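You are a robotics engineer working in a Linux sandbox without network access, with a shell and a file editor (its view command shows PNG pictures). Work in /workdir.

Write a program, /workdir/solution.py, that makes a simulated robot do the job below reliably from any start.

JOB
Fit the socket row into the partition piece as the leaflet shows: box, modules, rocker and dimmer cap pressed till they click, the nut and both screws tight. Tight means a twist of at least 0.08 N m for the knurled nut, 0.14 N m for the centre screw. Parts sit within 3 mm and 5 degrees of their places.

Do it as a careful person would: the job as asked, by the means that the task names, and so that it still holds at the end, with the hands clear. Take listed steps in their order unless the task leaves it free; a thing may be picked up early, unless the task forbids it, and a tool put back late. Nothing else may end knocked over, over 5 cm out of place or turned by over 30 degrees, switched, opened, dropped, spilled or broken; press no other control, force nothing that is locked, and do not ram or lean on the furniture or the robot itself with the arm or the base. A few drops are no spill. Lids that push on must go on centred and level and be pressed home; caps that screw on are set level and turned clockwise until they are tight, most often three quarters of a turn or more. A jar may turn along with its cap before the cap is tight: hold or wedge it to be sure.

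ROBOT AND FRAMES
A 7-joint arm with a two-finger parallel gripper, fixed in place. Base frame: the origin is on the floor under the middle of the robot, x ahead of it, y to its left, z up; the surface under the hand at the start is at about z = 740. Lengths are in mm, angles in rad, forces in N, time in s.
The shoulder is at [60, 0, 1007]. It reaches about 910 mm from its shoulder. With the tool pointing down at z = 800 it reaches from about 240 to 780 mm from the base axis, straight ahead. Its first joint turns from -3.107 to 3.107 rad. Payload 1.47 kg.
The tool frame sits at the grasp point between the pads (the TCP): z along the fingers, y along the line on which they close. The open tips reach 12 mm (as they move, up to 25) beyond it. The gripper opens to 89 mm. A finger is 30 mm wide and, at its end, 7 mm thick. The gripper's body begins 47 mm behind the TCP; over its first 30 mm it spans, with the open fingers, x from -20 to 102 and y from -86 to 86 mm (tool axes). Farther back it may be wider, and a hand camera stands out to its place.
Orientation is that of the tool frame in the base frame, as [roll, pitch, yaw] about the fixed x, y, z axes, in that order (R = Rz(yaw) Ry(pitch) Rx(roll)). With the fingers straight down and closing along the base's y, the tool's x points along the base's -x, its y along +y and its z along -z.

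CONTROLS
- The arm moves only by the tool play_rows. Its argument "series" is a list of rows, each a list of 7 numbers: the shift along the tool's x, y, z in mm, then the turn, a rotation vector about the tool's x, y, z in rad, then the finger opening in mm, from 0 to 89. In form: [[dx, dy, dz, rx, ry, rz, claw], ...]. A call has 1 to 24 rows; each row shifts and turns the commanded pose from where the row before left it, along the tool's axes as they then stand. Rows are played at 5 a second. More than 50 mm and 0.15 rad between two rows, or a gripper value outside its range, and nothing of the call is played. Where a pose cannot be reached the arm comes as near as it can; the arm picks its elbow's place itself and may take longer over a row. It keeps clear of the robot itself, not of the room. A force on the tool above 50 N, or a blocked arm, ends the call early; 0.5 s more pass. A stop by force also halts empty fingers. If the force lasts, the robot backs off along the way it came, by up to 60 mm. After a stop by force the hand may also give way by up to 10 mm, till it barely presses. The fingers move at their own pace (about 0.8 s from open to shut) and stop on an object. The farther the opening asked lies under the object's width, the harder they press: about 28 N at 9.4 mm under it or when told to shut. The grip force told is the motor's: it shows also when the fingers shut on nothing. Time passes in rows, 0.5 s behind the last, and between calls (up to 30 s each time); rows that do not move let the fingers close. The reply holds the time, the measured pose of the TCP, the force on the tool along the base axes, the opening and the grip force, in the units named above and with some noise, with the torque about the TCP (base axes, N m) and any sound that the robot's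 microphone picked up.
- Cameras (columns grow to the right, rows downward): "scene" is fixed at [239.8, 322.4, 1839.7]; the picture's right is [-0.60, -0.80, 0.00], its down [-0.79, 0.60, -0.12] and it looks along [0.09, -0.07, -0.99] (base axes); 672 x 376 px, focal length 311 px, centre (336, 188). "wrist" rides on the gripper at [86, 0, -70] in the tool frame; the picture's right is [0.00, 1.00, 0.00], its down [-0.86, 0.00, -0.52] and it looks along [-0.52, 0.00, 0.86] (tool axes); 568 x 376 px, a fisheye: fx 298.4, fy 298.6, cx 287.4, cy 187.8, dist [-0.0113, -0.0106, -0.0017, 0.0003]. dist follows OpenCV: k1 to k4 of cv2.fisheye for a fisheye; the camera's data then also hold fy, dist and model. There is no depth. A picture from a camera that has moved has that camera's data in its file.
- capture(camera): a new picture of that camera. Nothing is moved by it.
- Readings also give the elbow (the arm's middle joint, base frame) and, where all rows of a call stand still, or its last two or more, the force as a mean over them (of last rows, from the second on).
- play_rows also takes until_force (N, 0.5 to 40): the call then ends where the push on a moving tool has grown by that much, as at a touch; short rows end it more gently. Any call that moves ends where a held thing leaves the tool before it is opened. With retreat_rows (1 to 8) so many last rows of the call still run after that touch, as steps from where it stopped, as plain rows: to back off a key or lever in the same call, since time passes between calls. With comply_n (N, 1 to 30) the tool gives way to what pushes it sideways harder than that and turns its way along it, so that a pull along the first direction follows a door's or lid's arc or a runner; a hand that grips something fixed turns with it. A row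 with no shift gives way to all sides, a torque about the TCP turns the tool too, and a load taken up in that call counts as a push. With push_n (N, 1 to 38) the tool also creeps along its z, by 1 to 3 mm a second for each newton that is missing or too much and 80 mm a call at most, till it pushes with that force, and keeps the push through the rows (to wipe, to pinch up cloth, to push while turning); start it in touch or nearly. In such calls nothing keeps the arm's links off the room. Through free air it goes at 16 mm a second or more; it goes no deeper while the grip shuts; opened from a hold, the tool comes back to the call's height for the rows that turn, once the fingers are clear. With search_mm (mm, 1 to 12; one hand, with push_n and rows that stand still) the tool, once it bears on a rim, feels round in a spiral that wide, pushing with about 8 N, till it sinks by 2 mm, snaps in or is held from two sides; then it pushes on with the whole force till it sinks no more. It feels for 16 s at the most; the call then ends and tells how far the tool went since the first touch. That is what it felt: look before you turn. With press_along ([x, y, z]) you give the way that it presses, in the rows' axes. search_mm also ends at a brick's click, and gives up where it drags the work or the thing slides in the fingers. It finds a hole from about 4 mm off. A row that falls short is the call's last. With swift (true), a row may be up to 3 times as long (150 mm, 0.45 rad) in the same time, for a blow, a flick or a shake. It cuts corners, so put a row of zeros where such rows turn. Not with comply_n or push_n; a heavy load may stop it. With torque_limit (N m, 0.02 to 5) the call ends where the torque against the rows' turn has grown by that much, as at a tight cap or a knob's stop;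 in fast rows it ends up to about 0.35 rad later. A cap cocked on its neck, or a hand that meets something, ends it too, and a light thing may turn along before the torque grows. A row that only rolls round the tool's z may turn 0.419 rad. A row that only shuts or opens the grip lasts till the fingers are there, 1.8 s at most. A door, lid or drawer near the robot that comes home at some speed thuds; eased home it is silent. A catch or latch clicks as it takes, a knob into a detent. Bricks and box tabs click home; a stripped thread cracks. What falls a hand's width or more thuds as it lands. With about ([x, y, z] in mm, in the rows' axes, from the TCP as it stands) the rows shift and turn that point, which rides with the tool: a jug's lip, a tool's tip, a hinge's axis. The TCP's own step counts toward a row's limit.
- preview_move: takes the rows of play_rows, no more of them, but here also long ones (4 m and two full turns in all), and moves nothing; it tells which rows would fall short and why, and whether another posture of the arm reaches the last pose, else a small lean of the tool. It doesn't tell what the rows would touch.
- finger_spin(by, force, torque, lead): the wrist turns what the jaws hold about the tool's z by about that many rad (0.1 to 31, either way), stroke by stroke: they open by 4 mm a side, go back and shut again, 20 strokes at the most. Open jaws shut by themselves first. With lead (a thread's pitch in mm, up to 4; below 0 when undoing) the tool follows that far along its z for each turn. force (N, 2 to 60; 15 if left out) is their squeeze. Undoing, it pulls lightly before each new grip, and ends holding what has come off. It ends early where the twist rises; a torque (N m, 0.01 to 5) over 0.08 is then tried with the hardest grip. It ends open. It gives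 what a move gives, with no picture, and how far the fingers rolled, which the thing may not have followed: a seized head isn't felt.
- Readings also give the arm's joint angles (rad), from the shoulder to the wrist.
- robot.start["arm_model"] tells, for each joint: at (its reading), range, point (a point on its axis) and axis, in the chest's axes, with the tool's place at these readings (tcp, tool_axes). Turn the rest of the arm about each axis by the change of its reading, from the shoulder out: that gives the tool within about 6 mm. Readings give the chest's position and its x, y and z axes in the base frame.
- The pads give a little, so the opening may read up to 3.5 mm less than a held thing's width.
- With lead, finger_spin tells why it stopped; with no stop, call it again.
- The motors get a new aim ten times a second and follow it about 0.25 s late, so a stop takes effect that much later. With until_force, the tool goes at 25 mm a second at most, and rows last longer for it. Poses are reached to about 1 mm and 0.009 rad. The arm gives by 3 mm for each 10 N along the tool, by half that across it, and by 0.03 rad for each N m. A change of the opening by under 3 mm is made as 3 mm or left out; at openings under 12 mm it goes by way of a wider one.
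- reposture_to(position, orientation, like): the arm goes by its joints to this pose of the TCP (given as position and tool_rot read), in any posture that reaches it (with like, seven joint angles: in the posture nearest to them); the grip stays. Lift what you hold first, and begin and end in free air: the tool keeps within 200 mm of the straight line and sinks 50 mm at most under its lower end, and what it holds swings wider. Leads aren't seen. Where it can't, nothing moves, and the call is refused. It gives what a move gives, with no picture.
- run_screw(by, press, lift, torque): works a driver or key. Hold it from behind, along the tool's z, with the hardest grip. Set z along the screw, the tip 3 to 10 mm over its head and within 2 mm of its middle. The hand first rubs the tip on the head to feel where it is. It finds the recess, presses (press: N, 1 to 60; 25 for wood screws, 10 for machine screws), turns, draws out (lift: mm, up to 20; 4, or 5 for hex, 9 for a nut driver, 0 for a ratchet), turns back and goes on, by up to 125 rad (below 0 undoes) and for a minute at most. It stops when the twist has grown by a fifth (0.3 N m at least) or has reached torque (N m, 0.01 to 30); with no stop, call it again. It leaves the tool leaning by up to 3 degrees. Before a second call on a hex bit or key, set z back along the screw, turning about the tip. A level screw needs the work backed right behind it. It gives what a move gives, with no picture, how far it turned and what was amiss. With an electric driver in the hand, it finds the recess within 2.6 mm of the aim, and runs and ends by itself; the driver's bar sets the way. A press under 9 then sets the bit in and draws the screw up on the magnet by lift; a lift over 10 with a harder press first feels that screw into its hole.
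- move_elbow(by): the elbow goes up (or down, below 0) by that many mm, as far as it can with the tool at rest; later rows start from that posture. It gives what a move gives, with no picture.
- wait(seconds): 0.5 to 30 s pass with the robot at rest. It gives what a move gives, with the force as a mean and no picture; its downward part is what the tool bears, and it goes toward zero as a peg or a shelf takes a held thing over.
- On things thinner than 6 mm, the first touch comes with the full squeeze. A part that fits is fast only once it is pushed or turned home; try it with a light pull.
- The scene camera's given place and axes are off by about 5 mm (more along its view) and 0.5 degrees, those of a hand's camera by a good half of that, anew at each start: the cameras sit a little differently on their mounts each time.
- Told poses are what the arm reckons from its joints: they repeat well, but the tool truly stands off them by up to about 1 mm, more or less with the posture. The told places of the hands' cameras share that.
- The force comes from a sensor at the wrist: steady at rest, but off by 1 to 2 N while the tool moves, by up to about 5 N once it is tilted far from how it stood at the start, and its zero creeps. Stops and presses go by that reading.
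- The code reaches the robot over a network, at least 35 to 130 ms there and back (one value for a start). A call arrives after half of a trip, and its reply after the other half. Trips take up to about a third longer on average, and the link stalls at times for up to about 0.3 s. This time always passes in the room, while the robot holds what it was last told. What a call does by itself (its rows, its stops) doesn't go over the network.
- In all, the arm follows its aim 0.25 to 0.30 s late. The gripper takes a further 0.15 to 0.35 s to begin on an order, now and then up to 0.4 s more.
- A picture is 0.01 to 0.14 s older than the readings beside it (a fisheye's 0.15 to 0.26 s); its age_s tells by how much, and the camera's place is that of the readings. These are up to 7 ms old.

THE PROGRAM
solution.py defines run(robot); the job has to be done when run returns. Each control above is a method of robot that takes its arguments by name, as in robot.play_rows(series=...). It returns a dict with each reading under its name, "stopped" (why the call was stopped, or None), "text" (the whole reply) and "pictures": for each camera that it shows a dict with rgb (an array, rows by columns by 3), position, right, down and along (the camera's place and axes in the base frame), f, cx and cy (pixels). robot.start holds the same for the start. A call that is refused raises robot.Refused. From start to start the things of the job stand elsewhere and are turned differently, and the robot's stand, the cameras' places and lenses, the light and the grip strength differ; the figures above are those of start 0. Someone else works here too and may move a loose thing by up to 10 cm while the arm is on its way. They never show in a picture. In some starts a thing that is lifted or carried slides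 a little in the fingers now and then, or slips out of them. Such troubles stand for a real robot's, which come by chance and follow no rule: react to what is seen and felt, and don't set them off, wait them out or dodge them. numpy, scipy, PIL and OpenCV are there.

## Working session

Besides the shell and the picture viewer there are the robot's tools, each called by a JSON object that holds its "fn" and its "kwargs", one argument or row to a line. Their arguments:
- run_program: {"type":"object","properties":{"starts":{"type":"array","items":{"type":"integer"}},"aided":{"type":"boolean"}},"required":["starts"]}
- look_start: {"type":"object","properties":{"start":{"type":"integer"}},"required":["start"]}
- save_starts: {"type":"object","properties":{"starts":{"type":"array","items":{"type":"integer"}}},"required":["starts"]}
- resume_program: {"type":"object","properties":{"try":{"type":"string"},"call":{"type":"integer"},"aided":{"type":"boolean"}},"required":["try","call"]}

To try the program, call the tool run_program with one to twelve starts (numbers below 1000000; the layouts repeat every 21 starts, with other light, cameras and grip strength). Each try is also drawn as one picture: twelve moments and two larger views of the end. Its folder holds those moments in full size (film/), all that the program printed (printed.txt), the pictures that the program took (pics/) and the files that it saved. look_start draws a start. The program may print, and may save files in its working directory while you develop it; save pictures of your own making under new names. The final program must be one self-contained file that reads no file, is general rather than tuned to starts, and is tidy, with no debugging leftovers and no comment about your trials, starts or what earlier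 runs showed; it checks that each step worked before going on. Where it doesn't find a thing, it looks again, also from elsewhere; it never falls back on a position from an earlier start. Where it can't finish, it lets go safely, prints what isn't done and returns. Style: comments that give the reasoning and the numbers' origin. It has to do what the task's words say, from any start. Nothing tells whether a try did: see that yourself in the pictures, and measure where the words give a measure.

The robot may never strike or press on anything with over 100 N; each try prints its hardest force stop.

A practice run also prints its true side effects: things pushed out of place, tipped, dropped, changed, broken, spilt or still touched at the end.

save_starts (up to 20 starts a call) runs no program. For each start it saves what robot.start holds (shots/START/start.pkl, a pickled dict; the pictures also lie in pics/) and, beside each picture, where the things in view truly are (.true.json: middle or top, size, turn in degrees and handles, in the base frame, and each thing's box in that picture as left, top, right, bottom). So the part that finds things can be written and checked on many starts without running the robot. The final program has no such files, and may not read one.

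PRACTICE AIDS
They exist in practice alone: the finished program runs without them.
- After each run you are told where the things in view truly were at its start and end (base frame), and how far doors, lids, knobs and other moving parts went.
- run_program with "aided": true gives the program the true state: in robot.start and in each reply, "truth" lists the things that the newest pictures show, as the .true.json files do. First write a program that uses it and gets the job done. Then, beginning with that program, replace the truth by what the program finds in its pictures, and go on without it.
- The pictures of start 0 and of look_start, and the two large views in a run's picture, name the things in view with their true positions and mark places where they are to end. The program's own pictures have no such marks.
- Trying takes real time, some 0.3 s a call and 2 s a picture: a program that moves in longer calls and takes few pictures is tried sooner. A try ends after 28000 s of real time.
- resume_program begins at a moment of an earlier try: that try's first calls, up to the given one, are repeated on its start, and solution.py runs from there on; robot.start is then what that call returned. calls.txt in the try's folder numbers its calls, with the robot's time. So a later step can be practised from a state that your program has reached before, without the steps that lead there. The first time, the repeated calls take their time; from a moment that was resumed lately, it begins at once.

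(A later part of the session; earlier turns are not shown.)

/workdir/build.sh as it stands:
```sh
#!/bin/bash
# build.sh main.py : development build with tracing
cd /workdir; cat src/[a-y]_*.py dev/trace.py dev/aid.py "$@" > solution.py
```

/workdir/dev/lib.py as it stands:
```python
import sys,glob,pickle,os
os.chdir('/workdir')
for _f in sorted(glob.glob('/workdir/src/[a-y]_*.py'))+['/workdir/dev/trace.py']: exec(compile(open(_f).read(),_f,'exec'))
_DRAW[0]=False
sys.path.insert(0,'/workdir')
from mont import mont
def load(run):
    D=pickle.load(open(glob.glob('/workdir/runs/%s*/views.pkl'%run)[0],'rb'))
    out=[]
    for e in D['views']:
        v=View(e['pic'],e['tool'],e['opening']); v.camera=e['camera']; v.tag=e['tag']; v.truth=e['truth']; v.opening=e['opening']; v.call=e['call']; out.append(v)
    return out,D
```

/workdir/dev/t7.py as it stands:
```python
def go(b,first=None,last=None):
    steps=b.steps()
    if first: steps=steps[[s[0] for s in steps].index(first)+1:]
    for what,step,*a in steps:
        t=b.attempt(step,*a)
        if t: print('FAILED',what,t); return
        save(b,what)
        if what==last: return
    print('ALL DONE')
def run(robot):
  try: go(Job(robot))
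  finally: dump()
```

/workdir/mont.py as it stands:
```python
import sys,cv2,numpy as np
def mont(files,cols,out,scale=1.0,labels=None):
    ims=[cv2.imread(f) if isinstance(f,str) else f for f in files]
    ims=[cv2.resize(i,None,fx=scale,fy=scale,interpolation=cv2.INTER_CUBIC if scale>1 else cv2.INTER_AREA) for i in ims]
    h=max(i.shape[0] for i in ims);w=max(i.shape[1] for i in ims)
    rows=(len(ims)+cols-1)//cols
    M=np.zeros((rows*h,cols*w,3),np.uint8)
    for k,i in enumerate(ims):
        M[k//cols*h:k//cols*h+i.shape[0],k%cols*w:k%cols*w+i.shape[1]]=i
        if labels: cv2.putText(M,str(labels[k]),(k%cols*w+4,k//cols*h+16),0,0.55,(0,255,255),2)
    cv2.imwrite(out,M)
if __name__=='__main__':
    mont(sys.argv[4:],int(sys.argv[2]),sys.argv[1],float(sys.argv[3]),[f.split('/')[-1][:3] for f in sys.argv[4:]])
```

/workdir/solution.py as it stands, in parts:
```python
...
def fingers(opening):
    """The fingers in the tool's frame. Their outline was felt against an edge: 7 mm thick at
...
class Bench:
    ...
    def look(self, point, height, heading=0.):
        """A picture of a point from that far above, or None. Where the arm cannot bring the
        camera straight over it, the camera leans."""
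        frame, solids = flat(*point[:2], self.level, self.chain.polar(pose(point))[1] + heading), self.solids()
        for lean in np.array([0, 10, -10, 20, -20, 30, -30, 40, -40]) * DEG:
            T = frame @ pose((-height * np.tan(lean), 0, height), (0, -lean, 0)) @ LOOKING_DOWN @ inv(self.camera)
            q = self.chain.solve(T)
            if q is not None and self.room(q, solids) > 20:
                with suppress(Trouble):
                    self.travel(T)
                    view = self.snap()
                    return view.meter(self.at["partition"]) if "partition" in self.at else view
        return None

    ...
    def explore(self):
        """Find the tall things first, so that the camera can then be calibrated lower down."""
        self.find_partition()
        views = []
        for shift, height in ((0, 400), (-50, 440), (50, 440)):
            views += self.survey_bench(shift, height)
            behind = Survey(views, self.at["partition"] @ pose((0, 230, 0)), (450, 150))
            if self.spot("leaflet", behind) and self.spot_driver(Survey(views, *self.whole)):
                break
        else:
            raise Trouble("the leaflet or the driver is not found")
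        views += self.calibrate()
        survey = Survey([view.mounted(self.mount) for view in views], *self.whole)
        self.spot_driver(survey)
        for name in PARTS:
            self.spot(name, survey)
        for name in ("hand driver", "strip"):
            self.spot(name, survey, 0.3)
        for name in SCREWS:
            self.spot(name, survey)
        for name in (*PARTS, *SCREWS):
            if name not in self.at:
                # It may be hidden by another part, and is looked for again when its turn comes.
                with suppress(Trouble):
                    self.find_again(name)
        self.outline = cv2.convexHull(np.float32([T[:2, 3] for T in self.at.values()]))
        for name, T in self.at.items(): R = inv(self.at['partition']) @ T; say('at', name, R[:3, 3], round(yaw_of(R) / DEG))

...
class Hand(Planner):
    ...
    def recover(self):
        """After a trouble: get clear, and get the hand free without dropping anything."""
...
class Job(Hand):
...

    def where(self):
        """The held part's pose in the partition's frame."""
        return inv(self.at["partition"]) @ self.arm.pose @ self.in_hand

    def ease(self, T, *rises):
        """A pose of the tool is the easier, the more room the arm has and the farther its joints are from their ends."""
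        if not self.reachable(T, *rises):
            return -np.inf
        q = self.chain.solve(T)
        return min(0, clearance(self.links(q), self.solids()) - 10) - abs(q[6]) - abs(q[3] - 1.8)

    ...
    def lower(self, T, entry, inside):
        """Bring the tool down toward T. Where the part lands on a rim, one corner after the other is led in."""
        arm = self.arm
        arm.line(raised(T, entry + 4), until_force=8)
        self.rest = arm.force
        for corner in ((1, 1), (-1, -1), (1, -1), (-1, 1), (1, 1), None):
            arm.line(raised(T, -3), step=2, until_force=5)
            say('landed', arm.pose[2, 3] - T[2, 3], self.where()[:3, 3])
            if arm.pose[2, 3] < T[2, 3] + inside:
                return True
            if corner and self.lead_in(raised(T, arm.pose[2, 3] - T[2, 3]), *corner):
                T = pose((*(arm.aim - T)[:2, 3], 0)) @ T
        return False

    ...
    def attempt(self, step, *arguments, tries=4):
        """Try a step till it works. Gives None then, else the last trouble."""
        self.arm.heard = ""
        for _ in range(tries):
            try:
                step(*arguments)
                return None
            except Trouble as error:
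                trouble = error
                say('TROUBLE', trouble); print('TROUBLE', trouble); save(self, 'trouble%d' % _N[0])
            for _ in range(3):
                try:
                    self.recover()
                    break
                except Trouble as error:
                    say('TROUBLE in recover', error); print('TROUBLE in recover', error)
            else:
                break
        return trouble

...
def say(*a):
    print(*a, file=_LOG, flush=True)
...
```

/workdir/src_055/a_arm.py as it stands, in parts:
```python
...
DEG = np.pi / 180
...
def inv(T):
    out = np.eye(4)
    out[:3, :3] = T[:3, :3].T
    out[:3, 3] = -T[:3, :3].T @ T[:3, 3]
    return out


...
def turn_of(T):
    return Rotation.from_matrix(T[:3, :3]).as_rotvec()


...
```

```bash
cd /workdir; cat > dev/final.py <<'EOF'
# builds the final solution.py from src/, without the development lines
import glob,re,ast,sys
out=[]
head='''"""Fits the four-way socket row into the partition piece, in the leaflet's order.

The parts are found by their edges and colours in wrist pictures, and measured again in the fingers.
They are lowered by touch, pressed till they are heard to click, and turned till the twist is reached.
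A step that fails is tried again after what has moved or fallen has been looked for.
"""

'''
for f in sorted(glob.glob('/workdir/src/*.py')):
    L=open(f).read().split('\n')
    if L[-1]=='': L.pop()
    for l in L:
        if re.match(r'\s*(say|trace|trace_fit|keep)\(',l) or "say('at'" in l: continue
        out.append(l)
s=head+'\n'.join(out)+'\n'
s=s.replace('''                except Trouble as error:
            else:
                break
''','''@@''') if False else s
old='''                try:
                    self.recover()
                    break
                except Trouble as error:
'''
assert old in s
s=s.replace(old,'''                with suppress(Trouble):
                    self.recover()
                    break
''')
old=s[s.index('    def where(self):'):s.index('    def ease(self')]
s=s.replace(old,'')
assert 'self.where' not in s
ast.parse(s)
open(sys.argv[1] if len(sys.argv)>1 else '/workdir/solution.py','w').write(s)
EOF
sed -i '/^s=s.replace(.*except Trouble as error:$/,/if False else s$/d' dev/final.py; python3 dev/final.py /tmp/final.py && wc /tmp/final.py; python3 -m pyflakes /tmp/final.py 2>&1 | head; grep -n "say\|trace\|truth\|keep(" /tmp/final.py; awk 'length>140' /tmp/final.py | wc -l; ./build.sh dev/t7.py; python3 -c "import ast;ast.parse(open('solution.py').read())"; cp -r src src_056
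```

```text
  2188  15279 116625 /tmp/final.py
python3.13: No module named pyflakes
668:    """Robust least squares: residuals in pixels, x drawn toward 0 as far as spread says."""
2
```

{"fn": "run_program", "kwargs": {
  "starts": [62,91,92,93,94,95,96,97,98,99,100,101]
}}

```text
start 62: the program ran to its end; ended at 1279 s after 696 calls; force stops 0; side effects: none; picture: runs/056_start62/film.png
truly, at the start (base frame, mm): four-way frame middle [442.0, 125.0, 746.0], turned -3.0 degrees; socket cover middle [337.0, 239.0, 747.0], turned -87.0 degrees; data cover middle [565.0, 226.0, 747.0], turned -94.0 degrees; dimmer cover middle [482.0, 228.0, 744.0], turned -88.0 degrees; cavity box middle [332.0, -88.0, 765.0], turned -98.0 degrees; power module middle [480.0, -340.0, 759.0], turned -99.0 degrees; data module middle [312.0, -478.0, 759.0], turned -119.0 degrees; switch module middle [459.0, -457.0, 759.0], turned -32.0 degrees; dimmer module middle [620.0, -204.0, 770.0], turned 138.0 degrees; switch rocker middle [703.0, 178.0, 747.0], turned 43.0 degrees; knurled nut middle [329.0, -392.0, 744.0], turned 128.0 degrees; dimmer cap middle [504.0, -19.0, 751.0], turned 30.0 degrees; centre screw middle [577.0, -484.0, 744.0], turned 146.0 degrees; centre screw middle [384.0, -400.0, 744.0], turned -21.0 degrees; electric cross screwdriver middle [595.0, 329.0, 899.0], turned 0.0 degrees; way bar (green end pushed in: it drives in; red: o middle [595.0, 324.0, 848.0], slid to 5.0 (shut -5.0, open 5.0)
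truly, at the end (base frame, mm): four-way frame middle [495.0, -110.0, 809.0], turned -90.0 degrees; socket cover middle [495.0, -4.0, 817.0], turned -90.0 degrees; data cover middle [495.0, -75.0, 817.0], turned -90.0 degrees; dimmer cover middle [495.0, -217.0, 814.0], turned -90.0 degrees; switch rocker middle [495.0, -146.0, 817.0], turned -90.0 degrees; dimmer cap middle [495.0, -216.0, 831.0], turned 75.0 degrees; centre screw middle [495.0, -3.0, 816.0], turned 107.0 degrees; centre screw middle [495.0, -74.0, 816.0], turned 90.0 degrees; socket row leaflet middle [803.0, -167.0, 873.0], turned -94.0 degrees
truly, parts that move: way bar (green end pushed in: it drives in; red: o slides from -5 (shut) to 5 (open) mm: 5 at the start, 5 to 5 on the way, 5 at the end; electric cross screwdriver shaft turns from 0 (shut) to 360 (open) degrees: -0 at the start, -2964.6 to -0 on the way, -2964.6 at the end
ALL DONE

start 91: the program ran to its end; ended at 1424 s after 812 calls; force stops 0; side effects: none; picture: runs/056_start91/film.png
truly, at the start (base frame, mm): four-way frame middle [478.0, 192.0, 746.0], turned 0.0 degrees; socket cover middle [350.0, 297.0, 747.0], turned -10.0 degrees; data cover middle [508.0, 293.0, 747.0], turned 104.0 degrees; dimmer cover middle [626.0, 32.0, 744.0], turned 81.0 degrees; cavity box middle [333.0, -34.0, 765.0], turned -89.0 degrees; power module middle [564.0, -311.0, 759.0], turned -56.0 degrees; data module middle [432.0, -349.0, 759.0], turned -3.0 degrees; switch module middle [744.0, -340.0, 759.0], turned -159.0 degrees; dimmer module middle [345.0, -305.0, 770.0], turned -90.0 degrees; switch rocker middle [699.0, 257.0, 747.0], turned -129.0 degrees; knurled nut middle [496.0, -84.0, 744.0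], turned 161.0 degrees; dimmer cap middle [634.0, -133.0, 751.0], turned -48.0 degrees; centre screw middle [573.0, -452.0, 744.0], turned -67.0 degrees; electric cross screwdriver middle [595.0, 379.0, 899.0], turned 0.0 degrees; way bar (green end pushed in: it drives in; red: o middle [595.0, 374.0, 848.0], slid to 5.0 (shut -5.0, open 5.0); cross screwdriver middle [416.0, 369.0, 755.0], turned -3.0 degrees
truly, at the end (base frame, mm): four-way frame middle [495.0, -60.0, 809.0], turned -90.0 degrees; socket cover middle [495.0, 46.0, 817.0], turned -90.0 degrees; data cover middle [495.0, -24.0, 817.0], turned 90.0 degrees; dimmer cover middle [495.0, -166.0, 814.0], turned 0.0 degrees; switch rocker middle [495.0, -96.0, 817.0], turned 90.0 degrees; dimmer cap middle [495.0, -167.0, 831.0], turned -47.0 degrees; centre screw middle [495.0, 46.0, 816.0], turned 135.0 degrees; centre screw middle [495.0, -25.0, 816.0], turned -11.0 degrees; socket row leaflet middle [805.0, -46.0, 873.0], turned -86.0 degrees
truly, parts that move: way bar (green end pushed in: it drives in; red: o slides from -5 (shut) to 5 (open) mm: 5 at the start, 5 to 5 on the way, 5 at the end; electric cross screwdriver shaft turns from 0 (shut) to 360 (open) degrees: -0 at the start, -2937.1 to -0 on the way, -2937.1 at the end
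ALL DONE

start 92: the program ran to its end; ended at 1273 s after 694 calls; force stops 0; side effects: none; picture: runs/056_start92/film.png
truly, at the start (base frame, mm): four-way frame middle [510.0, -112.0, 746.0], turned -51.0 degrees; socket cover middle [515.0, 52.0, 747.0], turned 126.0 degrees; data cover middle [477.0, -407.0, 747.0], turned 118.0 degrees; dimmer cover middle [629.0, -39.0, 744.0], turned 5.0 degrees; cavity box middle [274.0, -227.0, 765.0], turned -129.0 degrees; power module middle [197.0, -482.0, 759.0], turned -96.0 degrees; data module middle [12.0, -442.0, 759.0], turned -123.0 degrees; switch module middle [280.0, -552.0, 759.0], turned -135.0 degrees; dimmer module middle [121.0, -402.0, 770.0], turned -35.0 degrees; switch rocker middle [785.0, -279.0, 747.0], turned 52.0 degrees; knurled nut middle [379.0, -485.0, 744.0], turned -141.0 degrees; dimmer cap middle [186.0, -659.0, 751.0], turned 33.0 degrees; centre screw middle [352.0, -352.0, 744.0], turned 21.0 degrees; centre screw middle [363.0, -568.0, 744.0], turned 7.0 degrees; electric cross screwdriver middle [759.0, -82.0, 899.0], turned -45.0 degrees; socket row leaflet middle [614.0, -515.0, 873.0], turned -136.0 degrees
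truly, at the end (base frame, mm): four-way frame middle [379.0, -322.0, 809.0], turned -135.0 degrees; socket cover middle [454.0, -246.0, 817.0], turned 45.0 degrees; data cover middle [404.0, -297.0, 817.0], turned -135.0 degrees; dimmer cover middle [303.0, -397.0, 814.0], turned -135.0 degrees; switch rocker middle [353.0, -347.0, 817.0], turned 45.0 degrees; dimmer cap middle [303.0, -397.0, 831.0], turned 48.0 degrees; centre screw middle [403.0, -297.0, 816.0], turned 60.0 degrees; centre screw middle [454.0, -246.0, 816.0], turned 45.0 degrees; socket row leaflet middle [614.0, -515.0, 873.0], turned -136.0 degrees
truly, parts that move: way bar (green end pushed in: it drives in; red: o slides from -5 (shut) to 5 (open) mm: 5 at the start, 5 to 5 on the way, 5 at the end; electric cross screwdriver shaft turns from 0 (shut) to 360 (open) degrees: -0 at the start, -2980.9 to -0 on the way, -2980.8 at the end
ALL DONE

start 93: the program ran to its end; ended at 1294 s after 751 calls; force stops 1, the hardest at 50 N; side effects: none; picture: runs/056_start93/film.png
truly, at the start (base frame, mm): four-way frame middle [470.0, 173.0, 746.0], turned -2.0 degrees; socket cover middle [344.0, 271.0, 747.0], turned 178.0 degrees; data cover middle [516.0, 270.0, 747.0], turned 0.0 degrees; dimmer cover middle [443.0, 291.0, 744.0], turned -92.0 degrees; cavity box middle [342.0, -37.0, 765.0], turned -99.0 degrees; power module middle [682.0, -406.0, 759.0], turned 116.0 degrees; data module middle [334.0, -378.0, 759.0], turned -93.0 degrees; switch module middle [439.0, -329.0, 759.0], turned -178.0 degrees; dimmer module middle [338.0, -267.0, 770.0], turned 16.0 degrees; switch rocker middle [762.0, 251.0, 747.0], turned 117.0 degrees; knurled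 nut middle [443.0, -422.0, 744.0], turned -5.0 degrees; dimmer cap middle [505.0, -57.0, 751.0], turned -162.0 degrees; socket row leaflet middle [800.0, -80.0, 873.0], turned -91.0 degrees
truly, at the end (base frame, mm): four-way frame middle [495.0, -60.0, 809.0], turned -90.0 degrees; socket cover middle [495.0, 46.0, 817.0], turned 90.0 degrees; data cover middle [495.0, -25.0, 817.0], turned -90.0 degrees; dimmer cover middle [495.0, -166.0, 815.0], turned -180.0 degrees; switch rocker middle [495.0, -96.0, 817.0], turned 90.0 degrees; dimmer cap middle [495.0, -166.0, 831.0], turned -28.0 degrees; centre screw middle [495.0, -25.0, 816.0], turned 89.0 degrees; centre screw middle [495.0, 46.0, 816.0], turned 76.0 degrees; socket row leaflet middle [800.0, -80.0, 873.0], turned -91.0 degrees
truly, parts that move: way bar (green end pushed in: it drives in; red: o slides from -5 (shut) to 5 (open) mm: 5 at the start, 5 to 5 on the way, 5 at the end; electric cross screwdriver shaft turns from 0 (shut) to 360 (open) degrees: -0 at the start, -2919.3 to -0 on the way, -2919.3 at the end
ALL DONE

start 94: the program ran to its end; ended at 1412 s after 823 calls; force stops 0; side effects: none; picture: runs/056_start94/film.png
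truly, at the start (base frame, mm): four-way frame middle [453.0, 127.0, 746.0], turned -2.0 degrees; socket cover middle [322.0, 221.0, 747.0], turned 102.0 degrees; data cover middle [551.0, 238.0, 747.0], turned -102.0 degrees; dimmer cover middle [418.0, 247.0, 744.0], turned -87.0 degrees; cavity box middle [355.0, -136.0, 765.0], turned -87.0 degrees; power module middle [395.0, -350.0, 759.0], turned 32.0 degrees; data module middle [317.0, -460.0, 759.0], turned -98.0 degrees; switch module middle [425.0, -489.0, 759.0], turned -104.0 degrees; dimmer module middle [662.0, -453.0, 770.0], turned -43.0 degrees; switch rocker middle [666.0, 162.0, 747.0], turned 110.0 degrees; knurled nut middle [509.0, -477.0, 744.0], turned 117.0 degrees; dimmer cap middle [617.0, -158.0, 751.0], turned 140.0 degrees; centre screw middle [272.0, -234.0, 744.0], turned 106.0 degrees; electric cross screwdriver middle [595.0, 329.0, 899.0], turned 0.0 degrees; way bar (green end pushed in: it drives in; red: o middle [595.0, 324.0, 848.0], slid to 5.0 (shut -5.0, open 5.0); cross screwdriver middle [393.0, 312.0, 755.0], turned 1.0 degrees
truly, at the end (base frame, mm): four-way frame middle [495.0, -110.0, 809.0], turned -90.0 degrees; socket cover middle [495.0, -4.0, 817.0], turned 90.0 degrees; data cover middle [495.0, -74.0, 817.0], turned -90.0 degrees; dimmer cover middle [495.0, -216.0, 815.0], turned -90.0 degrees; switch rocker middle [495.0, -145.0, 817.0], turned 90.0 degrees; dimmer cap middle [495.0, -216.0, 831.0], turned 125.0 degrees; centre screw middle [495.0, -3.0, 816.0], turned 94.0 degrees; centre screw middle [495.0, -75.0, 816.0], turned 92.0 degrees; socket row leaflet middle [785.0, -146.0, 873.0], turned -95.0 degrees
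truly, parts that move: way bar (green end pushed in: it drives in; red: o slides from -5 (shut) to 5 (open) mm: 5 at the start, 5 to 5 on the way, 5 at the end; electric cross screwdriver shaft turns from 0 (shut) to 360 (open) degrees: -0 at the start, -2888.7 to -0 on the way, -2888.7 at the end
TROUBLE the dimmer cover does not come down on the frame
TROUBLE the dimmer cover does not come down on the frame
ALL DONE

start 95: the program ran to its end; ended at 1393 s after 781 calls; force stops 0; side effects: none; picture: runs/056_start95/film.png
truly, at the start (base frame, mm): four-way frame middle [257.0, 497.0, 746.0], turned 47.0 degrees; socket cover middle [85.0, 456.0, 747.0], turned 126.0 degrees; data cover middle [196.0, 618.0, 747.0], turned -50.0 degrees; dimmer cover middle [116.0, 541.0, 744.0], turned -60.0 degrees; cavity box middle [303.0, 243.0, 765.0], turned -50.0 degrees; power module middle [529.0, 115.0, 759.0], turned 52.0 degrees; data module middle [556.0, -3.0, 759.0], turned -25.0 degrees; switch module middle [590.0, 194.0, 759.0], turned 40.0 degrees; dimmer module middle [498.0, 270.0, 770.0], turned 47.0 degrees; switch rocker middle [274.0, 672.0, 747.0], turned -147.0 degrees; knurled nut middle [714.0, 123.0, 744.0], turned -155.0 degrees; dimmer cap middle [710.0, 286.0, 751.0], turned -127.0 degrees; centre screw middle [423.0, 92.0, 744.0], turned -60.0 degrees
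truly, at the end (base frame, mm): four-way frame middle [428.0, 343.0, 809.0], turned -45.0 degrees; socket cover middle [353.0, 418.0, 817.0], turned 134.0 degrees; data cover middle [403.0, 368.0, 817.0], turned -45.0 degrees; dimmer cover middle [503.0, 268.0, 815.0], turned -135.0 degrees; switch rocker middle [453.0, 318.0, 817.0], turned 135.0 degrees; dimmer cap middle [503.0, 268.0, 831.0], turned -94.0 degrees; centre screw middle [353.0, 418.0, 816.0], turned 145.0 degrees; centre screw middle [403.0, 368.0, 816.0], turned 148.0 degrees; socket row leaflet middle [677.0, 559.0, 873.0], turned -44.0 degrees
truly, parts that move: way bar (green end pushed in: it drives in; red: o slides from -5 (shut) to 5 (open) mm: 5 at the start, 5 to 5 on the way, 5 at the end; electric cross screwdriver shaft turns from 0 (shut) to 360 (open) degrees: -0 at the start, -11738 to -0 on the way, -11738 at the end
TROUBLE the bit finds no recess
ALL DONE

start 96: the program ran to its end; ended at 603 s after 148 calls; force stops 0; side effects: none; picture: runs/056_start96/film.png
truly, at the start (base frame, mm): four-way frame middle [252.0, 493.0, 746.0], turned 50.0 degrees; socket cover middle [92.0, 476.0, 747.0], turned 50.0 degrees; data cover middle [221.0, 626.0, 747.0], turned -55.0 degrees; dimmer cover middle [144.0, 566.0, 744.0], turned -39.0 degrees; cavity box middle [350.0, 212.0, 765.0], turned -38.0 degrees; power module middle [531.0, 94.0, 759.0], turned 65.0 degrees; data module middle [565.0, -21.0, 759.0], turned -56.0 degrees; switch module middle [664.0, 78.0, 759.0], turned 39.0 degrees; dimmer module middle [462.0, 28.0, 770.0], turned -43.0 degrees; switch rocker middle [332.0, 750.0, 747.0], turned -64.0 degrees; knurled nut middle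 [362.0, 407.0, 744.0], turned 74.0 degrees; dimmer cap middle [639.0, 234.0, 751.0], turned 36.0 degrees; electric cross screwdriver middle [188.0, 724.0, 899.0], turned 45.0 degrees; way bar (green end pushed in: it drives in; red: o middle [192.0, 721.0, 848.0], slid to 5.0 (shut -5.0, open 5.0); cross screwdriver middle [66.0, 587.0, 755.0], turned 45.0 degrees; electric cross screwdriver shaft middle [188.0, 725.0, 795.0], turned to -0.0 degrees (shut 0.0, open 360.0)
truly, at the end (base frame, mm): four-way frame middle [252.0, 493.0, 746.0], turned 50.0 degrees; socket cover middle [92.0, 476.0, 747.0], turned 50.0 degrees; data cover middle [221.0, 626.0, 747.0], turned -55.0 degrees; dimmer cover middle [144.0, 566.0, 744.0], turned -39.0 degrees; cavity box middle [350.0, 212.0, 765.0], turned -38.0 degrees; power module middle [531.0, 94.0, 759.0], turned 65.0 degrees; data module middle [565.0, -21.0, 759.0], turned -56.0 degrees; switch module middle [664.0, 78.0, 759.0], turned 39.0 degrees; dimmer module middle [462.0, 28.0, 770.0], turned -43.0 degrees; switch rocker middle [332.0, 750.0, 747.0], turned -64.0 degrees; dimmer cap middle [639.0, 234.0, 751.0], turned 36.0 degrees; centre screw middle [714.0, 260.0, 744.0], turned -34.0 degrees; cross screwdriver middle [66.0, 587.0, 755.0], turned 45.0 degrees; blank module middle [-27.0, 621.0, 779.0], turned -45.0 degrees; electric cross screwdriver middle [188.0, 724.0, 899.0], turned 45.0 degrees
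truly, parts that move: way bar (green end pushed in: it drives in; red: o slides from -5 (shut) to 5 (open) mm: 5 at the start, 5 to 5 on the way, 5 at the end; electric cross screwdriver shaft turns from 0 (shut) to 360 (open) degrees: -0 at the start, -0 to -0 on the way, -0 at the end
TROUBLE there is no room to grip the nut
TROUBLE there is no room to grip the nut
TROUBLE there is no room to grip the nut
TROUBLE there is no room to grip the nut
TROUBLE a part lies under the opening
TROUBLE there is no room to grip the nut
TROUBLE there is no room to grip the nut
TROUBLE there is no room to grip the nut
TROUBLE there is no room to grip the nut
TROUBLE a part lies under the opening
TROUBLE there is no room to grip the nut
TROUBLE there is no room to grip the nut
TROUBLE there is no room to grip the nut
TROUBLE there is no room to grip the nut
TROUBLE a part lies under the opening
TROUBLE there is no room to grip the nut
TROUBLE there is no room to grip the nut
TROUBLE there is no room to grip the nut
TROUBLE there is no room to grip the nut
TROUBLE a part lies under the opening
FAILED clearing the opening a part lies under the opening

start 97: the program ran to its end; ended at 1239 s after 683 calls; force stops 0; side effects: none; picture: runs/056_start97/film.png
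truly, at the start (base frame, mm): four-way frame middle [282.0, 533.0, 746.0], turned 39.0 degrees; socket cover middle [87.0, 506.0, 747.0], turned 164.0 degrees; data cover middle [273.0, 674.0, 747.0], turned -55.0 degrees; dimmer cover middle [190.0, 604.0, 744.0], turned -42.0 degrees; cavity box middle [357.0, 249.0, 765.0], turned -41.0 degrees; power module middle [621.0, 150.0, 759.0], turned -103.0 degrees; data module middle [613.0, -7.0, 759.0], turned -52.0 degrees; switch module middle [807.0, 259.0, 759.0], turned -24.0 degrees; dimmer module middle [541.0, 60.0, 770.0], turned -59.0 degrees; switch rocker middle [515.0, 524.0, 747.0], turned -169.0 degrees; knurled nut middle [649.0, 284.0, 744.0], turned -112.0 degrees; dimmer cap middle [500.0, 358.0, 751.0], turned -160.0 degrees; centre screw middle [465.0, 114.0, 744.0], turned -77.0 degrees
truly, at the end (base frame, mm): four-way frame middle [463.0, 378.0, 809.0], turned -45.0 degrees; socket cover middle [388.0, 454.0, 817.0], turned 134.0 degrees; data cover middle [438.0, 404.0, 817.0], turned 135.0 degrees; dimmer cover middle [538.0, 303.0, 814.0], turned -45.0 degrees; switch rocker middle [488.0, 353.0, 817.0], turned 135.0 degrees; dimmer cap middle [539.0, 303.0, 831.0], turned -85.0 degrees; centre screw middle [438.0, 403.0, 816.0], turned 136.0 degrees; centre screw middle [388.0, 454.0, 816.0], turned 136.0 degrees; socket row leaflet middle [694.0, 575.0, 873.0], turned -44.0 degrees
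truly, parts that move: way bar (green end pushed in: it drives in; red: o slides from -5 (shut) to 5 (open) mm: 5 at the start, 5 to 5 on the way, 5 at the end; electric cross screwdriver shaft turns from 0 (shut) to 360 (open) degrees: -0 at the start, -2919.3 to -0 on the way, -2919.3 at the end
ALL DONE

start 98: the program ran to its end; ended at 1098 s after 606 calls; force stops 0; side effects: none; picture: runs/056_start98/film.png
truly, at the start (base frame, mm): four-way frame middle [460.0, 185.0, 746.0], turned 0.0 degrees; socket cover middle [351.0, 66.0, 747.0], turned -102.0 degrees; data cover middle [486.0, 289.0, 747.0], turned -83.0 degrees; dimmer cover middle [392.0, 311.0, 744.0], turned 152.0 degrees; cavity box middle [355.0, -132.0, 765.0], turned 78.0 degrees; power module middle [479.0, -289.0, 759.0], turned 88.0 degrees; data module middle [337.0, -418.0, 759.0], turned 159.0 degrees; switch module middle [602.0, -291.0, 759.0], turned -62.0 degrees; dimmer module middle [447.0, -388.0, 770.0], turned -11.0 degrees; switch rocker middle [784.0, 219.0, 747.0], turned -165.0 degrees; knurled nut middle [686.0, -304.0, 744.0], turned 126.0 degrees; dimmer cap middle [626.0, -18.0, 751.0], turned 55.0 degrees; centre screw middle [554.0, -404.0, 744.0], turned 38.0 degrees; centre screw middle [618.0, -438.0, 744.0], turned -15.0 degrees; socket row leaflet middle [823.0, -121.0, 873.0], turned -90.0 degrees
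truly, at the end (base frame, mm): four-way frame middle [495.0, -60.0, 809.0], turned -90.0 degrees; socket cover middle [495.0, 47.0, 817.0], turned -90.0 degrees; data cover middle [495.0, -24.0, 817.0], turned -90.0 degrees; dimmer cover middle [495.0, -167.0, 814.0], turned 90.0 degrees; switch rocker middle [495.0, -95.0, 817.0], turned 90.0 degrees; dimmer cap middle [495.0, -167.0, 831.0], turned 40.0 degrees; centre screw middle [495.0, 46.0, 816.0], turned 91.0 degrees; centre screw middle [495.0, -24.0, 816.0], turned 92.0 degrees; socket row leaflet middle [823.0, -121.0, 873.0], turned -90.0 degrees
truly, parts that move: way bar (green end pushed in: it drives in; red: o slides from -5 (shut) to 5 (open) mm: 5 at the start, 5 to 5 on the way, 5 at the end; electric cross screwdriver shaft turns from 0 (shut) to 360 (open) degrees: -0 at the start, -2890 to -0 on the way, -2890 at the end
ALL DONE

start 99: the program ran to its end; ended at 1377 s after 761 calls; force stops 0; side effects: none; picture: runs/056_start99/film.png
truly, at the start (base frame, mm): four-way frame middle [324.0, 431.0, 746.0], turned 43.0 degrees; socket cover middle [183.0, 456.0, 747.0], turned 151.0 degrees; data cover middle [379.0, 640.0, 747.0], turned -13.0 degrees; dimmer cover middle [260.0, 540.0, 744.0], turned -13.0 degrees; cavity box middle [417.0, 203.0, 765.0], turned -47.0 degrees; power module middle [689.0, 87.0, 759.0], turned -66.0 degrees; data module middle [645.0, -48.0, 759.0], turned -137.0 degrees; switch module middle [853.0, 184.0, 759.0], turned -158.0 degrees; dimmer module middle [573.0, 39.0, 770.0], turned -88.0 degrees; switch rocker middle [466.0, 571.0, 747.0], turned -134.0 degrees; knurled nut middle [772.0, 284.0, 744.0], turned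 20.0 degrees; dimmer cap middle [655.0, 385.0, 751.0], turned -24.0 degrees
truly, at the end (base frame, mm): four-way frame middle [534.0, 308.0, 809.0], turned -45.0 degrees; socket cover middle [459.0, 383.0, 817.0], turned 135.0 degrees; data cover middle [509.0, 333.0, 817.0], turned -45.0 degrees; dimmer cover middle [610.0, 232.0, 814.0], turned -45.0 degrees; switch rocker middle [559.0, 282.0, 817.0], turned 135.0 degrees; dimmer cap middle [609.0, 232.0, 831.0], turned -25.0 degrees; centre screw middle [459.0, 383.0, 816.0], turned 113.0 degrees; centre screw middle [509.0, 333.0, 816.0], turned 121.0 degrees; socket row leaflet middle [796.0, 494.0, 873.0], turned -50.0 degrees
truly, parts that move: way bar (green end pushed in: it drives in; red: o slides from -5 (shut) to 5 (open) mm: 5 at the start, 5 to 5 on the way, 5 at the end; electric cross screwdriver shaft turns from 0 (shut) to 360 (open) degrees: -0 at the start, -3047.2 to -0 on the way, -3047.2 at the end
ALL DONE

start 100: the program ran to its end; ended at 1334 s after 708 calls; force stops 0; side effects: none; picture: runs/056_start100/film.png
truly, at the start (base frame, mm): four-way frame middle [441.0, 223.0, 746.0], turned 5.0 degrees; socket cover middle [364.0, 337.0, 747.0], turned -93.0 degrees; data cover middle [581.0, 331.0, 747.0], turned -91.0 degrees; dimmer cover middle [750.0, 300.0, 744.0], turned -30.0 degrees; cavity box middle [340.0, -48.0, 765.0], turned -84.0 degrees; power module middle [529.0, -239.0, 759.0], turned -83.0 degrees; data module middle [341.0, -353.0, 759.0], turned 49.0 degrees; switch module middle [493.0, -384.0, 759.0], turned -86.0 degrees; dimmer module middle [345.0, -247.0, 770.0], turned -91.0 degrees; switch rocker middle [612.0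, 22.0, 747.0], turned 121.0 degrees; knurled nut middle [653.0, -374.0, 744.0], turned -106.0 degrees; dimmer cap middle [622.0, -244.0, 751.0], turned 13.0 degrees
truly, at the end (base frame, mm): four-way frame middle [495.0, -10.0, 809.0], turned -90.0 degrees; socket cover middle [495.0, 96.0, 817.0], turned -90.0 degrees; data cover middle [495.0, 25.0, 817.0], turned 89.0 degrees; dimmer cover middle [495.0, -117.0, 815.0], turned -89.0 degrees; switch rocker middle [495.0, -46.0, 817.0], turned 90.0 degrees; dimmer cap middle [495.0, -116.0, 831.0], turned 28.0 degrees; centre screw middle [495.0, 26.0, 816.0], turned 106.0 degrees; centre screw middle [495.0, 96.0, 816.0], turned 69.0 degrees; socket row leaflet middle [773.0, -18.0, 873.0], turned -87.0 degrees
truly, parts that move: way bar (green end pushed in: it drives in; red: o slides from -5 (shut) to 5 (open) mm: 5 at the start, 5 to 5 on the way, 5 at the end; electric cross screwdriver shaft turns from 0 (shut) to 360 (open) degrees: -0 at the start, -3001.6 to -0 on the way, -3001.6 at the end
TROUBLE a thing slipped out of the fingers
ALL DONE

start 101: the program ran to its end; ended at 304 s after 236 calls; force stops 0; side effects: none; picture: runs/056_start101/film.png
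truly, at the start (base frame, mm): four-way frame middle [236.0, 515.0, 746.0], turned 44.0 degrees; socket cover middle [52.0, 493.0, 747.0], turned 130.0 degrees; data cover middle [279.0, 695.0, 747.0], turned -60.0 degrees; dimmer cover middle [135.0, 544.0, 744.0], turned -23.0 degrees; cavity box middle [277.0, 243.0, 765.0], turned -43.0 degrees; power module middle [554.0, 113.0, 759.0], turned -36.0 degrees; data module middle [559.0, -42.0, 759.0], turned 7.0 degrees; switch module middle [649.0, 61.0, 759.0], turned -123.0 degrees; dimmer module middle [822.0, 276.0, 770.0], turned -64.0 degrees; switch rocker middle [393.0, 719.0, 747.0], turned -74.0 degrees; knurled nut middle [729.0, 114.0, 744.0], turned -137.0 degrees; dimmer cap middle [629.0, 259.0, 751.0], turned -120.0 degrees; cross screwdriver middle [44.0, 603.0, 755.0], turned 49.0 degrees; blank module middle [-27.0, 621.0, 779.0], turned -45.0 degrees; electric cross screwdriver middle [188.0, 724.0, 899.0], turned 45.0 degrees; power breaker middle [-62.0, 656.0, 783.0], turned -45.0 degrees
truly, at the end (base frame, mm): four-way frame middle [236.0, 515.0, 746.0], turned 44.0 degrees; socket cover middle [52.0, 493.0, 747.0], turned 130.0 degrees; data cover middle [279.0, 695.0, 747.0], turned -60.0 degrees; dimmer cover middle [135.0, 544.0, 744.0], turned -23.0 degrees; cavity box middle [277.0, 243.0, 765.0], turned -43.0 degrees; power module middle [554.0, 113.0, 759.0], turned -36.0 degrees; data module middle [559.0, -42.0, 759.0], turned 7.0 degrees; switch module middle [649.0, 61.0, 759.0], turned -123.0 degrees; dimmer module middle [822.0, 276.0, 770.0], turned -64.0 degrees; switch rocker middle [393.0, 719.0, 747.0], turned -74.0 degrees; knurled nut middle [729.0, 114.0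, 744.0], turned -137.0 degrees; dimmer cap middle [629.0, 259.0, 751.0], turned -120.0 degrees; centre screw middle [494.0, 457.0, 744.0], turned 92.0 degrees; centre screw middle [441.0, 119.0, 744.0], turned 8.0 degrees; socket row leaflet middle [654.0, 530.0, 873.0], turned -40.0 degrees
truly, parts that move: way bar (green end pushed in: it drives in; red: o slides from -5 (shut) to 5 (open) mm: 5 at the start, 5 to 5 on the way, 5 at the end; electric cross screwdriver shaft turns from 0 (shut) to 360 (open) degrees: -0 at the start, -0 to -0 on the way, -0 at the end
TROUBLE the partition does not fit its pictures
TROUBLE the partition does not fit its pictures
TROUBLE the partition does not fit its pictures
TROUBLE the partition does not fit its pictures
FAILED finding the parts the partition does not fit its pictures
```

```bash
cd /workdir
cut -c1-200 runs/056_start101/trace.txt | grep -v "^  #" | head -60; ls runs/056_start101 | head -40
```

```text
   fit 1 ['partition'] [435.52 349.91 740.67] [ -0.04  -0.1  134.9 ] share 0.98 n 183 str 0.79
find partition merit 0.59 share 0.98 183
find leaflet merit 0.63 share 0.77 240
find tool block merit 0.39 share 0.82 462
TROUBLE the partition does not fit its pictures
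== saved trouble58 at call 58
   fit 2 ['partition'] [435.23 350.27 740.67] [  0.01  -0.12 134.96] share 0.99 n 183 str 0.79
find partition merit 0.58 share 0.99 183
find leaflet merit 0.64 share 0.89 240
find tool block merit 0.37 share 0.82 461
TROUBLE the partition does not fit its pictures
== saved trouble117 at call 117
   fit 3 ['partition'] [435.26 350.72 740.26] [  0.03  -0.09 134.94] share 0.98 n 186 str 0.79
find partition merit 0.59 share 0.98 186
find leaflet merit 0.63 share 0.75 240
find tool block merit 0.39 share 0.81 463
TROUBLE the partition does not fit its pictures
== saved trouble176 at call 176
   fit 4 ['partition'] [434.68 350.58 740.69] [  0.01  -0.12 134.97] share 0.98 n 182 str 0.80
find partition merit 0.60 share 0.98 182
find leaflet merit 0.61 share 0.95 240
find tool block merit 0.35 share 0.81 460
TROUBLE the partition does not fit its pictures
== saved trouble235 at call 235
calls.txt
film
film.png
fit001_partition.jpg
fit002_partition.jpg
fit003_partition.jpg
fit004_partition.jpg
pics
printed.txt
solution.py
state_trouble117.pkl
state_trouble176.pkl
state_trouble235.pkl
state_trouble58.pkl
trace.txt
views.pkl
```

```bash
cd /workdir; grep "^at \|^mount\|^find" runs/056_start96/trace.txt | cut -c1-200 | head -50; ls runs/056_start96 | head -60
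```

```text
find partition merit 0.37 share 0.67 160
find partition merit 0.81 share 0.84 269
find leaflet merit 0.78 share 0.68 240
find tool block merit 0.31 share 0.83 522
mount [-2.18  0.25 -5.49] [0.02 0.02 0.11] 739.9022727742318 0.9758497316636852 [ -0.16   0.03 -45.12]
find tool block merit 0.42 share 0.86 525
find box merit 0.70 share 1.00 1245
find frame merit 0.85 share 0.80 938
find dimmer module merit 0.57 share 0.95 433
find data module merit 0.67 share 0.96 522
find power module merit 0.70 share 0.96 540
find switch module merit 0.65 share 0.89 654
find socket cover merit 0.55 share 0.87 334
find data cover merit 0.68 share 0.85 513
find dimmer cover merit 0.89 share 0.75 250
find rocker merit 0.65 share 0.98 317
find cap merit 0.43 share 0.92 238
find nut merit 0.64 share 0.97 133
find hand driver merit 0.56 share 0.91 281
find strip merit 0.68 share 1.00 282
at partition [0. 0. 0.] 0
at leaflet [-100.33  182.29    0.28] -2
at tool block [-441.18   98.51   -1.08] -180
at driver [-441.18   98.51   -1.08] -180
at box [  37.1  -146.82    0.43] 7
at frame [-231.06  -18.29   -0.45] 95
at dimmer module [ 246.64 -196.85   -0.57] 2
at data module [ 353.53 -158.94   -0.97] 169
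at power module [ 247.94 -101.6    -0.03] 110
at switch module [353.45 -19.02  -0.67] 84
at socket cover [-332.68 -145.13   -1.69] 95
at data cover [-347.57   52.57   -0.87] 170
at dimmer cover [-359.    -43.03   -0.59] 6
at rocker [-357.27  219.74   -0.91] 161
at cap [226.25  73.41   0.15] 0
at nut [-91.49  -1.08  -0.58] 0
at hand driver [-426.77  -83.57   -1.38] 88
at strip [298.83  69.02   0.86] 0
at first screw [ 48.92 112.58   0.  ] -14
at second screw [255.91 143.98   0.  ] -170
calls.txt
film
film.png
fit001_partition.jpg
fit002_partition.jpg
pics
printed.txt
solution.py
state_finding_the_parts.pkl
state_trouble128.pkl
state_trouble129.pkl
state_trouble130.pkl
state_trouble131.pkl
state_trouble132.pkl
state_trouble133.pkl
state_trouble134.pkl
state_trouble135.pkl
state_trouble136.pkl
state_trouble137.pkl
state_trouble138.pkl
state_trouble139.pkl
state_trouble140.pkl
state_trouble141.pkl
state_trouble142.pkl
state_trouble143.pkl
state_trouble144.pkl
state_trouble145.pkl
state_trouble146.pkl
state_trouble147.pkl
trace.txt
views.pkl
```

```bash
cd /workdir; cat dev/aid.py; cat > /tmp/a.py <<'EOF'
exec(open('/workdir/dev/lib.py').read())
import types
st=pickle.load(open('/workdir/runs/056_start96/state_trouble128.pkl','rb'))
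print(type(st),len(st),st[0].keys())
EOF
python3 /tmp/a.py; grep -v "^   fit\|^at \|^find" runs/056_start96/trace.txt | tail -70 | cut -c1-200 | head -40
```

```text
NAMES={'cavity box':'box','four-way frame':'frame','switch rocker':'rocker','knurled nut':'nut','dimmer cap':'cap','electric cross screwdriver':'driver','socket row leaflet':'leaflet','tool block':'tool block'}
def aided_world(b):
    import sys,pickle,glob
    T0={t['name']:t['centre'] for t in b.robot.start['truth']}
    def miss(i):
        L={t['name']:t['centre'] for t in pickle.load(open('/workdir/dev/truth.pkl','rb'))[i]}
        return np.median([norm(np.array(L[n])-T0[n]) for n in T0 if n in L])
    layout=min(range(20),key=miss); say('layout',layout)
    f=[x for x in glob.glob('/workdir/runs/0*_start%d/log.pkl'%layout) if x.split('/')[3][:3] in('009','010','011')][0]
    L=pickle.load(open(f,'rb')); x=pickle.load(open('/workdir/dev/part.pkl','rb'))[layout]
    b.at['partition']=flat(x[0],x[1],740,x[3]/100); S=[]
    for e in L['log']:
        for t in e['truth']:
            n=NAMES.get(t['name'],t['name'])
            if n=='centre screw':
                if not any(np.allclose(t['centre'],u['centre'],atol=3) for u in S): S.append(t)
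            elif n in SHAPES:
                b.at[n]=flat(*t['centre'][:2],740,t['yaw']*DEG)
                if n=='leaflet': b.at[n]=b.at[n]@pose((0,-96,0))
    for n in('driver','tool block'): b.at[n]=b.at['partition']@pose((-440,100,0))
    for i,t in enumerate(S): b.at['screw %d'%(i+1)]=flat(*t['centre'][:2],740,t['yaw']*DEG+np.pi)@pose((4.5,0,0))
def save(b,tag):
    d={k:v for k,v in b.__dict__.items() if k not in('robot','arm','chain','grip','rng')}
    _pk.dump((d,b.chain.__dict__,b.arm.aim,b.arm.opening,_N[0]),open('state_%s.pkl'%tag.replace(' ','_'),'wb')); say('== saved',tag,'at call',_N[0])
def restore(cls,robot,run,tag):
    import glob
    d,ch,aim,opening,n=_pk.load(open(glob.glob('/workdir/runs/%s*/state_%s.pkl'%(run,tag.replace(' ','_')))[0],'rb'))
    b=cls.__new__(cls); b.__dict__.update(d); b.robot=robot; b.chain=Chain.__new__(Chain); b.chain.__dict__.update(ch)
    a=b.arm=Arm.__new__(Arm); a.robot,a.chain,a.reply,a.heard,a.aim,a.opening,a.slipped=robot,b.chain,robot.start,'',aim,opening,False; _N[0]=n
    return b
<class 'tuple'> 5 dict_keys(['mount', 'camera', 'level', 'at', 'last', 'fitted', 'outline', 'held', 'in_hand', 'gripped', 'rest', 'tight'])
  #120 reposture_to  t 210.1 [253.0, 306.7, 946.6] F [0.1, 0.4, -0.2] w 88.6 0.1 j3 0.01 
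  #121 rows1  t 210.9 [252.6, 306.7, 946.1] F [0.2, 0.4, -0.3] w 88.6 0.0 j3 0.01 
  #122 capture 34 None
  #123 reposture_to  t 212.3 [155.0, 363.2, 945.9] F [0.7, 0.4, 0.2] w 88.6 0.0 j3 0.02 
  #124 rows1  t 213.1 [155.4, 363.0, 946.0] F [0.7, 0.3, 0.2] w 88.6 0.2 j3 0.02 
  #125 capture 35 None
  #126 reposture_to  t 214.4 [170.3, 288.3, 957.0] F [0.5, 0.7, 0.3] w 88.6 0.0 j3 -0.00 
  #127 rows1  t 215.2 [170.3, 288.4, 957.0] F [0.1, 0.5, -0.1] w 88.6 0.0 j3 -0.00 
  #128 capture 36 None
close [188.5  308.01 810.99] merit -0.23 share 0.26 [168.18 348.73 751.28] tilt 123
TROUBLE there is no room to grip the nut
== saved trouble128 at call 128
  #129 rows1  t 243.5 [170.3, 288.4, 957.0] F [0.2, 0.5, -0.1] w 88.6 0.1 j3 -0.00 
TROUBLE there is no room to grip the nut
== saved trouble129 at call 129
  #130 rows1  t 266.8 [170.3, 288.4, 957.0] F [0.1, 0.5, -0.1] w 88.6 0.0 j3 -0.00 
TROUBLE there is no room to grip the nut
== saved trouble130 at call 130
  #131 rows1  t 288.9 [170.3, 288.4, 957.0] F [-0.2, 0.4, 0.0] w 88.6 0.2 j3 -0.00 
TROUBLE there is no room to grip the nut
== saved trouble131 at call 131
  #132 rows1  t 310.8 [170.3, 288.4, 957.0] F [-0.2, 0.6, 0.3] w 88.6 0.0 j3 -0.00 
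TROUBLE a part lies under the opening
== saved trouble132 at call 132
  #133 rows1  t 311.6 [170.3, 288.4, 957.0] F [-0.1, 0.6, 0.1] w 88.6 0.1 j3 -0.00 
TROUBLE there is no room to grip the nut
== saved trouble133 at call 133
  #134 rows1  t 336.5 [170.3, 288.4, 957.0] F [-0.1, 0.3, 0.2] w 88.6 0.1 j3 -0.00 
TROUBLE there is no room to grip the nut
== saved trouble134 at call 134
  #135 rows1  t 357.6 [170.3, 288.4, 957.0] F [-0.1, 0.7, 0.3] w 88.6 0.2 j3 -0.00 
TROUBLE there is no room to grip the nut
== saved trouble135 at call 135
  #136 rows1  t 386.6 [170.3, 288.4, 957.0] F [-0.1, 0.5, 0.1] w 88.6 0.1 j3 -0.00 
TROUBLE there is no room to grip the nut
== saved trouble136 at call 136
  #137 rows1  t 408.2 [170.3, 288.4, 957.0] F [0.0, 0.6, 0.1] w 88.6 0.0 j3 -0.00 
TROUBLE a part lies under the opening
== saved trouble137 at call 137
  #138 rows1  t 409.0 [170.3, 288.4, 957.0] F [0.1, 0.7, 0.1] w 88.6 0.0 j3 -0.00 
```

```bash
cd /workdir; grep -v "^   fit\|^at \|^find\|rows1 \|reposture" runs/056_start96/trace.txt | cut -c1-220 | sed -n '1,75p'; cat > /tmp/a.py <<'EOF'
exec(open('/workdir/dev/lib.py').read())
st=pickle.load(open('/workdir/runs/056_start96/state_trouble128.pkl','rb'))[0]
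W=st['at']['partition']
for n,T in st['at'].items(): print(n,(inv(W)@T)[:3,3],turn_of(inv(W)@T)/DEG)
print(st['last'].keys())
views,_=load('056_start96')
mont([v.data['rgb'][...,::-1] for v in views[19:31]],3,'v/a.png')
EOF
python3 /tmp/a.py
```

```text
  #1 rows2  t 1.0 [239.5, 455.1, 1119.4] F [0.0, 0.0, -0.5] w 88.9 0.0 j3 0.02 
  #4 capture 0 None
  #7 capture 1 None
  #10 capture 2 None
  #13 capture 3 None
  #16 capture 4 None
  #19 capture 5 None
  #22 capture 6 None
  #25 capture 7 None
  #28 capture 8 None
  #31 capture 9 None
  #34 capture 10 None
  #37 capture 11 None
  #40 capture 12 None
  #43 capture 13 None
  #46 capture 14 None
  #49 capture 15 None
  #52 capture 16 None
  #55 capture 17 None
  #57 rows3  t 74.8 [388.7, 303.7, 887.8] F [0.2, -0.1, 0.0] w 20.5 0.1 j3 0.02 
  #58 rows2 {'until_force': 3} t 77.3 [388.5, 304.1, 840.0] F [0.4, -0.3, -0.1] w 20.5 0.1 j3 0.02 
  #59 rows16 {'until_force': 3} t 80.1 [388.6, 304.2, 827.7] F [0.3, 0.4, 0.3] w 20.5 0.0 j3 0.02 stopped in row 11: FORCE
  #60 rows2  t 81.0 [388.4, 303.7, 887.6] F [0.6, 0.4, -0.3] w 20.5 0.0 j3 0.03 
  #61 rows3  t 83.0 [388.6, 304.1, 887.6] F [0.3, -0.3, -0.1] w 88.6 0.0 j3 0.03 
mount [-2.18  0.25 -5.49] [0.02 0.02 0.11] 739.9022727742318 0.9758497316636852 [ -0.16   0.03 -45.12]
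   squared 0.6603009152792294 0.5930162927896669
   squared 0.6527657250305005 0.5083393340897951
   squared 0.7360030695520312 0.5875442547428437
   squared 0.6605461586759398 0.4937830613350209
   squared 0.5700418542884237 0.4885804265068706
   squared 0.6185946011316028 0.3193560448262252
   squared 0.6819122546345642 0.5614924083865199
brass spot 0.5291011 [67. 63.]
  #64 capture 18 None
   screw fit [541.85 387.61 739.9 ] -59.26940362279143 [np.float64(0.96), np.float64(0.798)] 0.9933746
brass spot 0.42002144 [277.   94.5]
  #67 capture 19 None
   screw fit [710.16 263.1  739.9 ] 145.28202283363825 [np.float64(0.928), np.float64(0.81)] 1.0327487
== saved finding the parts at call 67
rake nut [ 31.75 -31.89   0.  ] 24.000000000000004
  #71 rows3  t 127.4 [379.8, 389.4, 867.3] F [0.4, 0.1, 0.1] w 0.0 20.6 j3 0.03 
  #72 rows18 {'until_force': 4} t 131.6 [354.2, 415.3, 785.5] F [0.0, 0.3, 0.0] w 0.0 21.4 j3 0.09 
  #73 rows11 {'until_force': 3} t 134.4 [348.2, 421.3, 766.6] F [0.3, 0.4, 0.3] w 0.0 20.9 j3 0.11 
  #75 rows16 {'until_force': 10} t 139.0 [380.2, 389.0, 767.1] F [0.3, 0.6, -0.1] w 0.0 21.4 j3 0.08 
  #76 rows8  t 141.3 [411.6, 356.9, 867.8] F [0.3, 0.3, 0.2] w 0.0 20.5 j3 0.03 
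  #77 rows3  t 143.5 [411.6, 357.0, 867.7] F [0.3, 0.3, 0.1] w 88.6 0.1 j3 0.03 
  #80 capture 20 None
  #83 capture 21 None
  #86 capture 22 None
  #89 capture 23 None
  #92 capture 24 None
  #95 capture 25 None
  #98 capture 26 None
  #101 capture 27 None
close [316.67 429.29 744.4 ] merit 0.23 share 0.96 [316.97 429.75 744.91] tilt 7
  #104 capture 28 None
  #107 capture 29 None
  #110 capture 30 None
close [225.11 270.39 800.1 ] merit 0.06 share 0.55 [221.62 259.11 782.18] tilt 154
  #113 capture 31 None
  #116 capture 32 None
  #119 capture 33 None
close [195.65 359.59 750.1 ] merit 0.01 share 0.58 [199.69 362.17 756.64] tilt 101
  #122 capture 34 None
  #125 capture 35 None
  #128 capture 36 None
close [188.5  308.01 810.99] merit -0.23 share 0.26 [168.18 348.73 751.28] tilt 123
TROUBLE there is no room to grip the nut
== saved trouble128 at call 128
TROUBLE there is no room to grip the nut
== saved trouble129 at call 129
TROUBLE there is no room to grip the nut
== saved trouble130 at call 130
TROUBLE there is no room to grip the nut
== saved trouble131 at call 131
partition [0. 0. 0.] [0. 0. 0.]
leaflet [-100.33  182.29    0.28] [-0.   -0.01 -2.28]
tool block [-441.18   98.51   -1.08] [  -0.5    -0.26 -179.84]
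driver [-441.18   98.51   -1.08] [  -0.5    -0.26 -179.84]
box [  37.1  -146.82    0.43] [ 0.06 -0.12  6.92]
frame [-231.06  -18.29   -0.45] [-0.04 -0.05 94.74]
dimmer module [ 246.64 -196.85   -0.57] [-0.01  0.01  1.62]
data module [ 353.53 -158.94   -0.97] [ -0.01   0.   169.05]
power module [ 247.94 -101.6    -0.03] [  0.01   0.   110.06]
switch module [353.45 -19.02  -0.67] [-0.02 -0.02 84.01]
socket cover [-332.68 -145.13   -1.69] [ 0.   -0.01 94.97]
data cover [-347.57   52.57   -0.87] [ -0.     0.01 170.38]
dimmer cover [-359.    -43.03   -0.59] [-0.01 -0.01  5.98]
rocker [-357.27  219.74   -0.91] [ -0.06   0.01 161.06]
cap [226.25  73.41   0.15] [ 0.   -0.02  0.  ]
hand driver [-426.77  -83.57   -1.38] [-0.01  0.01 88.25]
strip [298.83  69.02   0.86] [-0.   -0.01  0.01]
first screw [ 48.92 112.58   0.  ] [  0.     0.   -14.15]
second screw [255.91 143.98   0.  ] [  -0.    -0.  -169.6]
nut [-139.54  -16.53    1.2 ] [ 6.37 -1.92 14.83]
dict_keys([])
```

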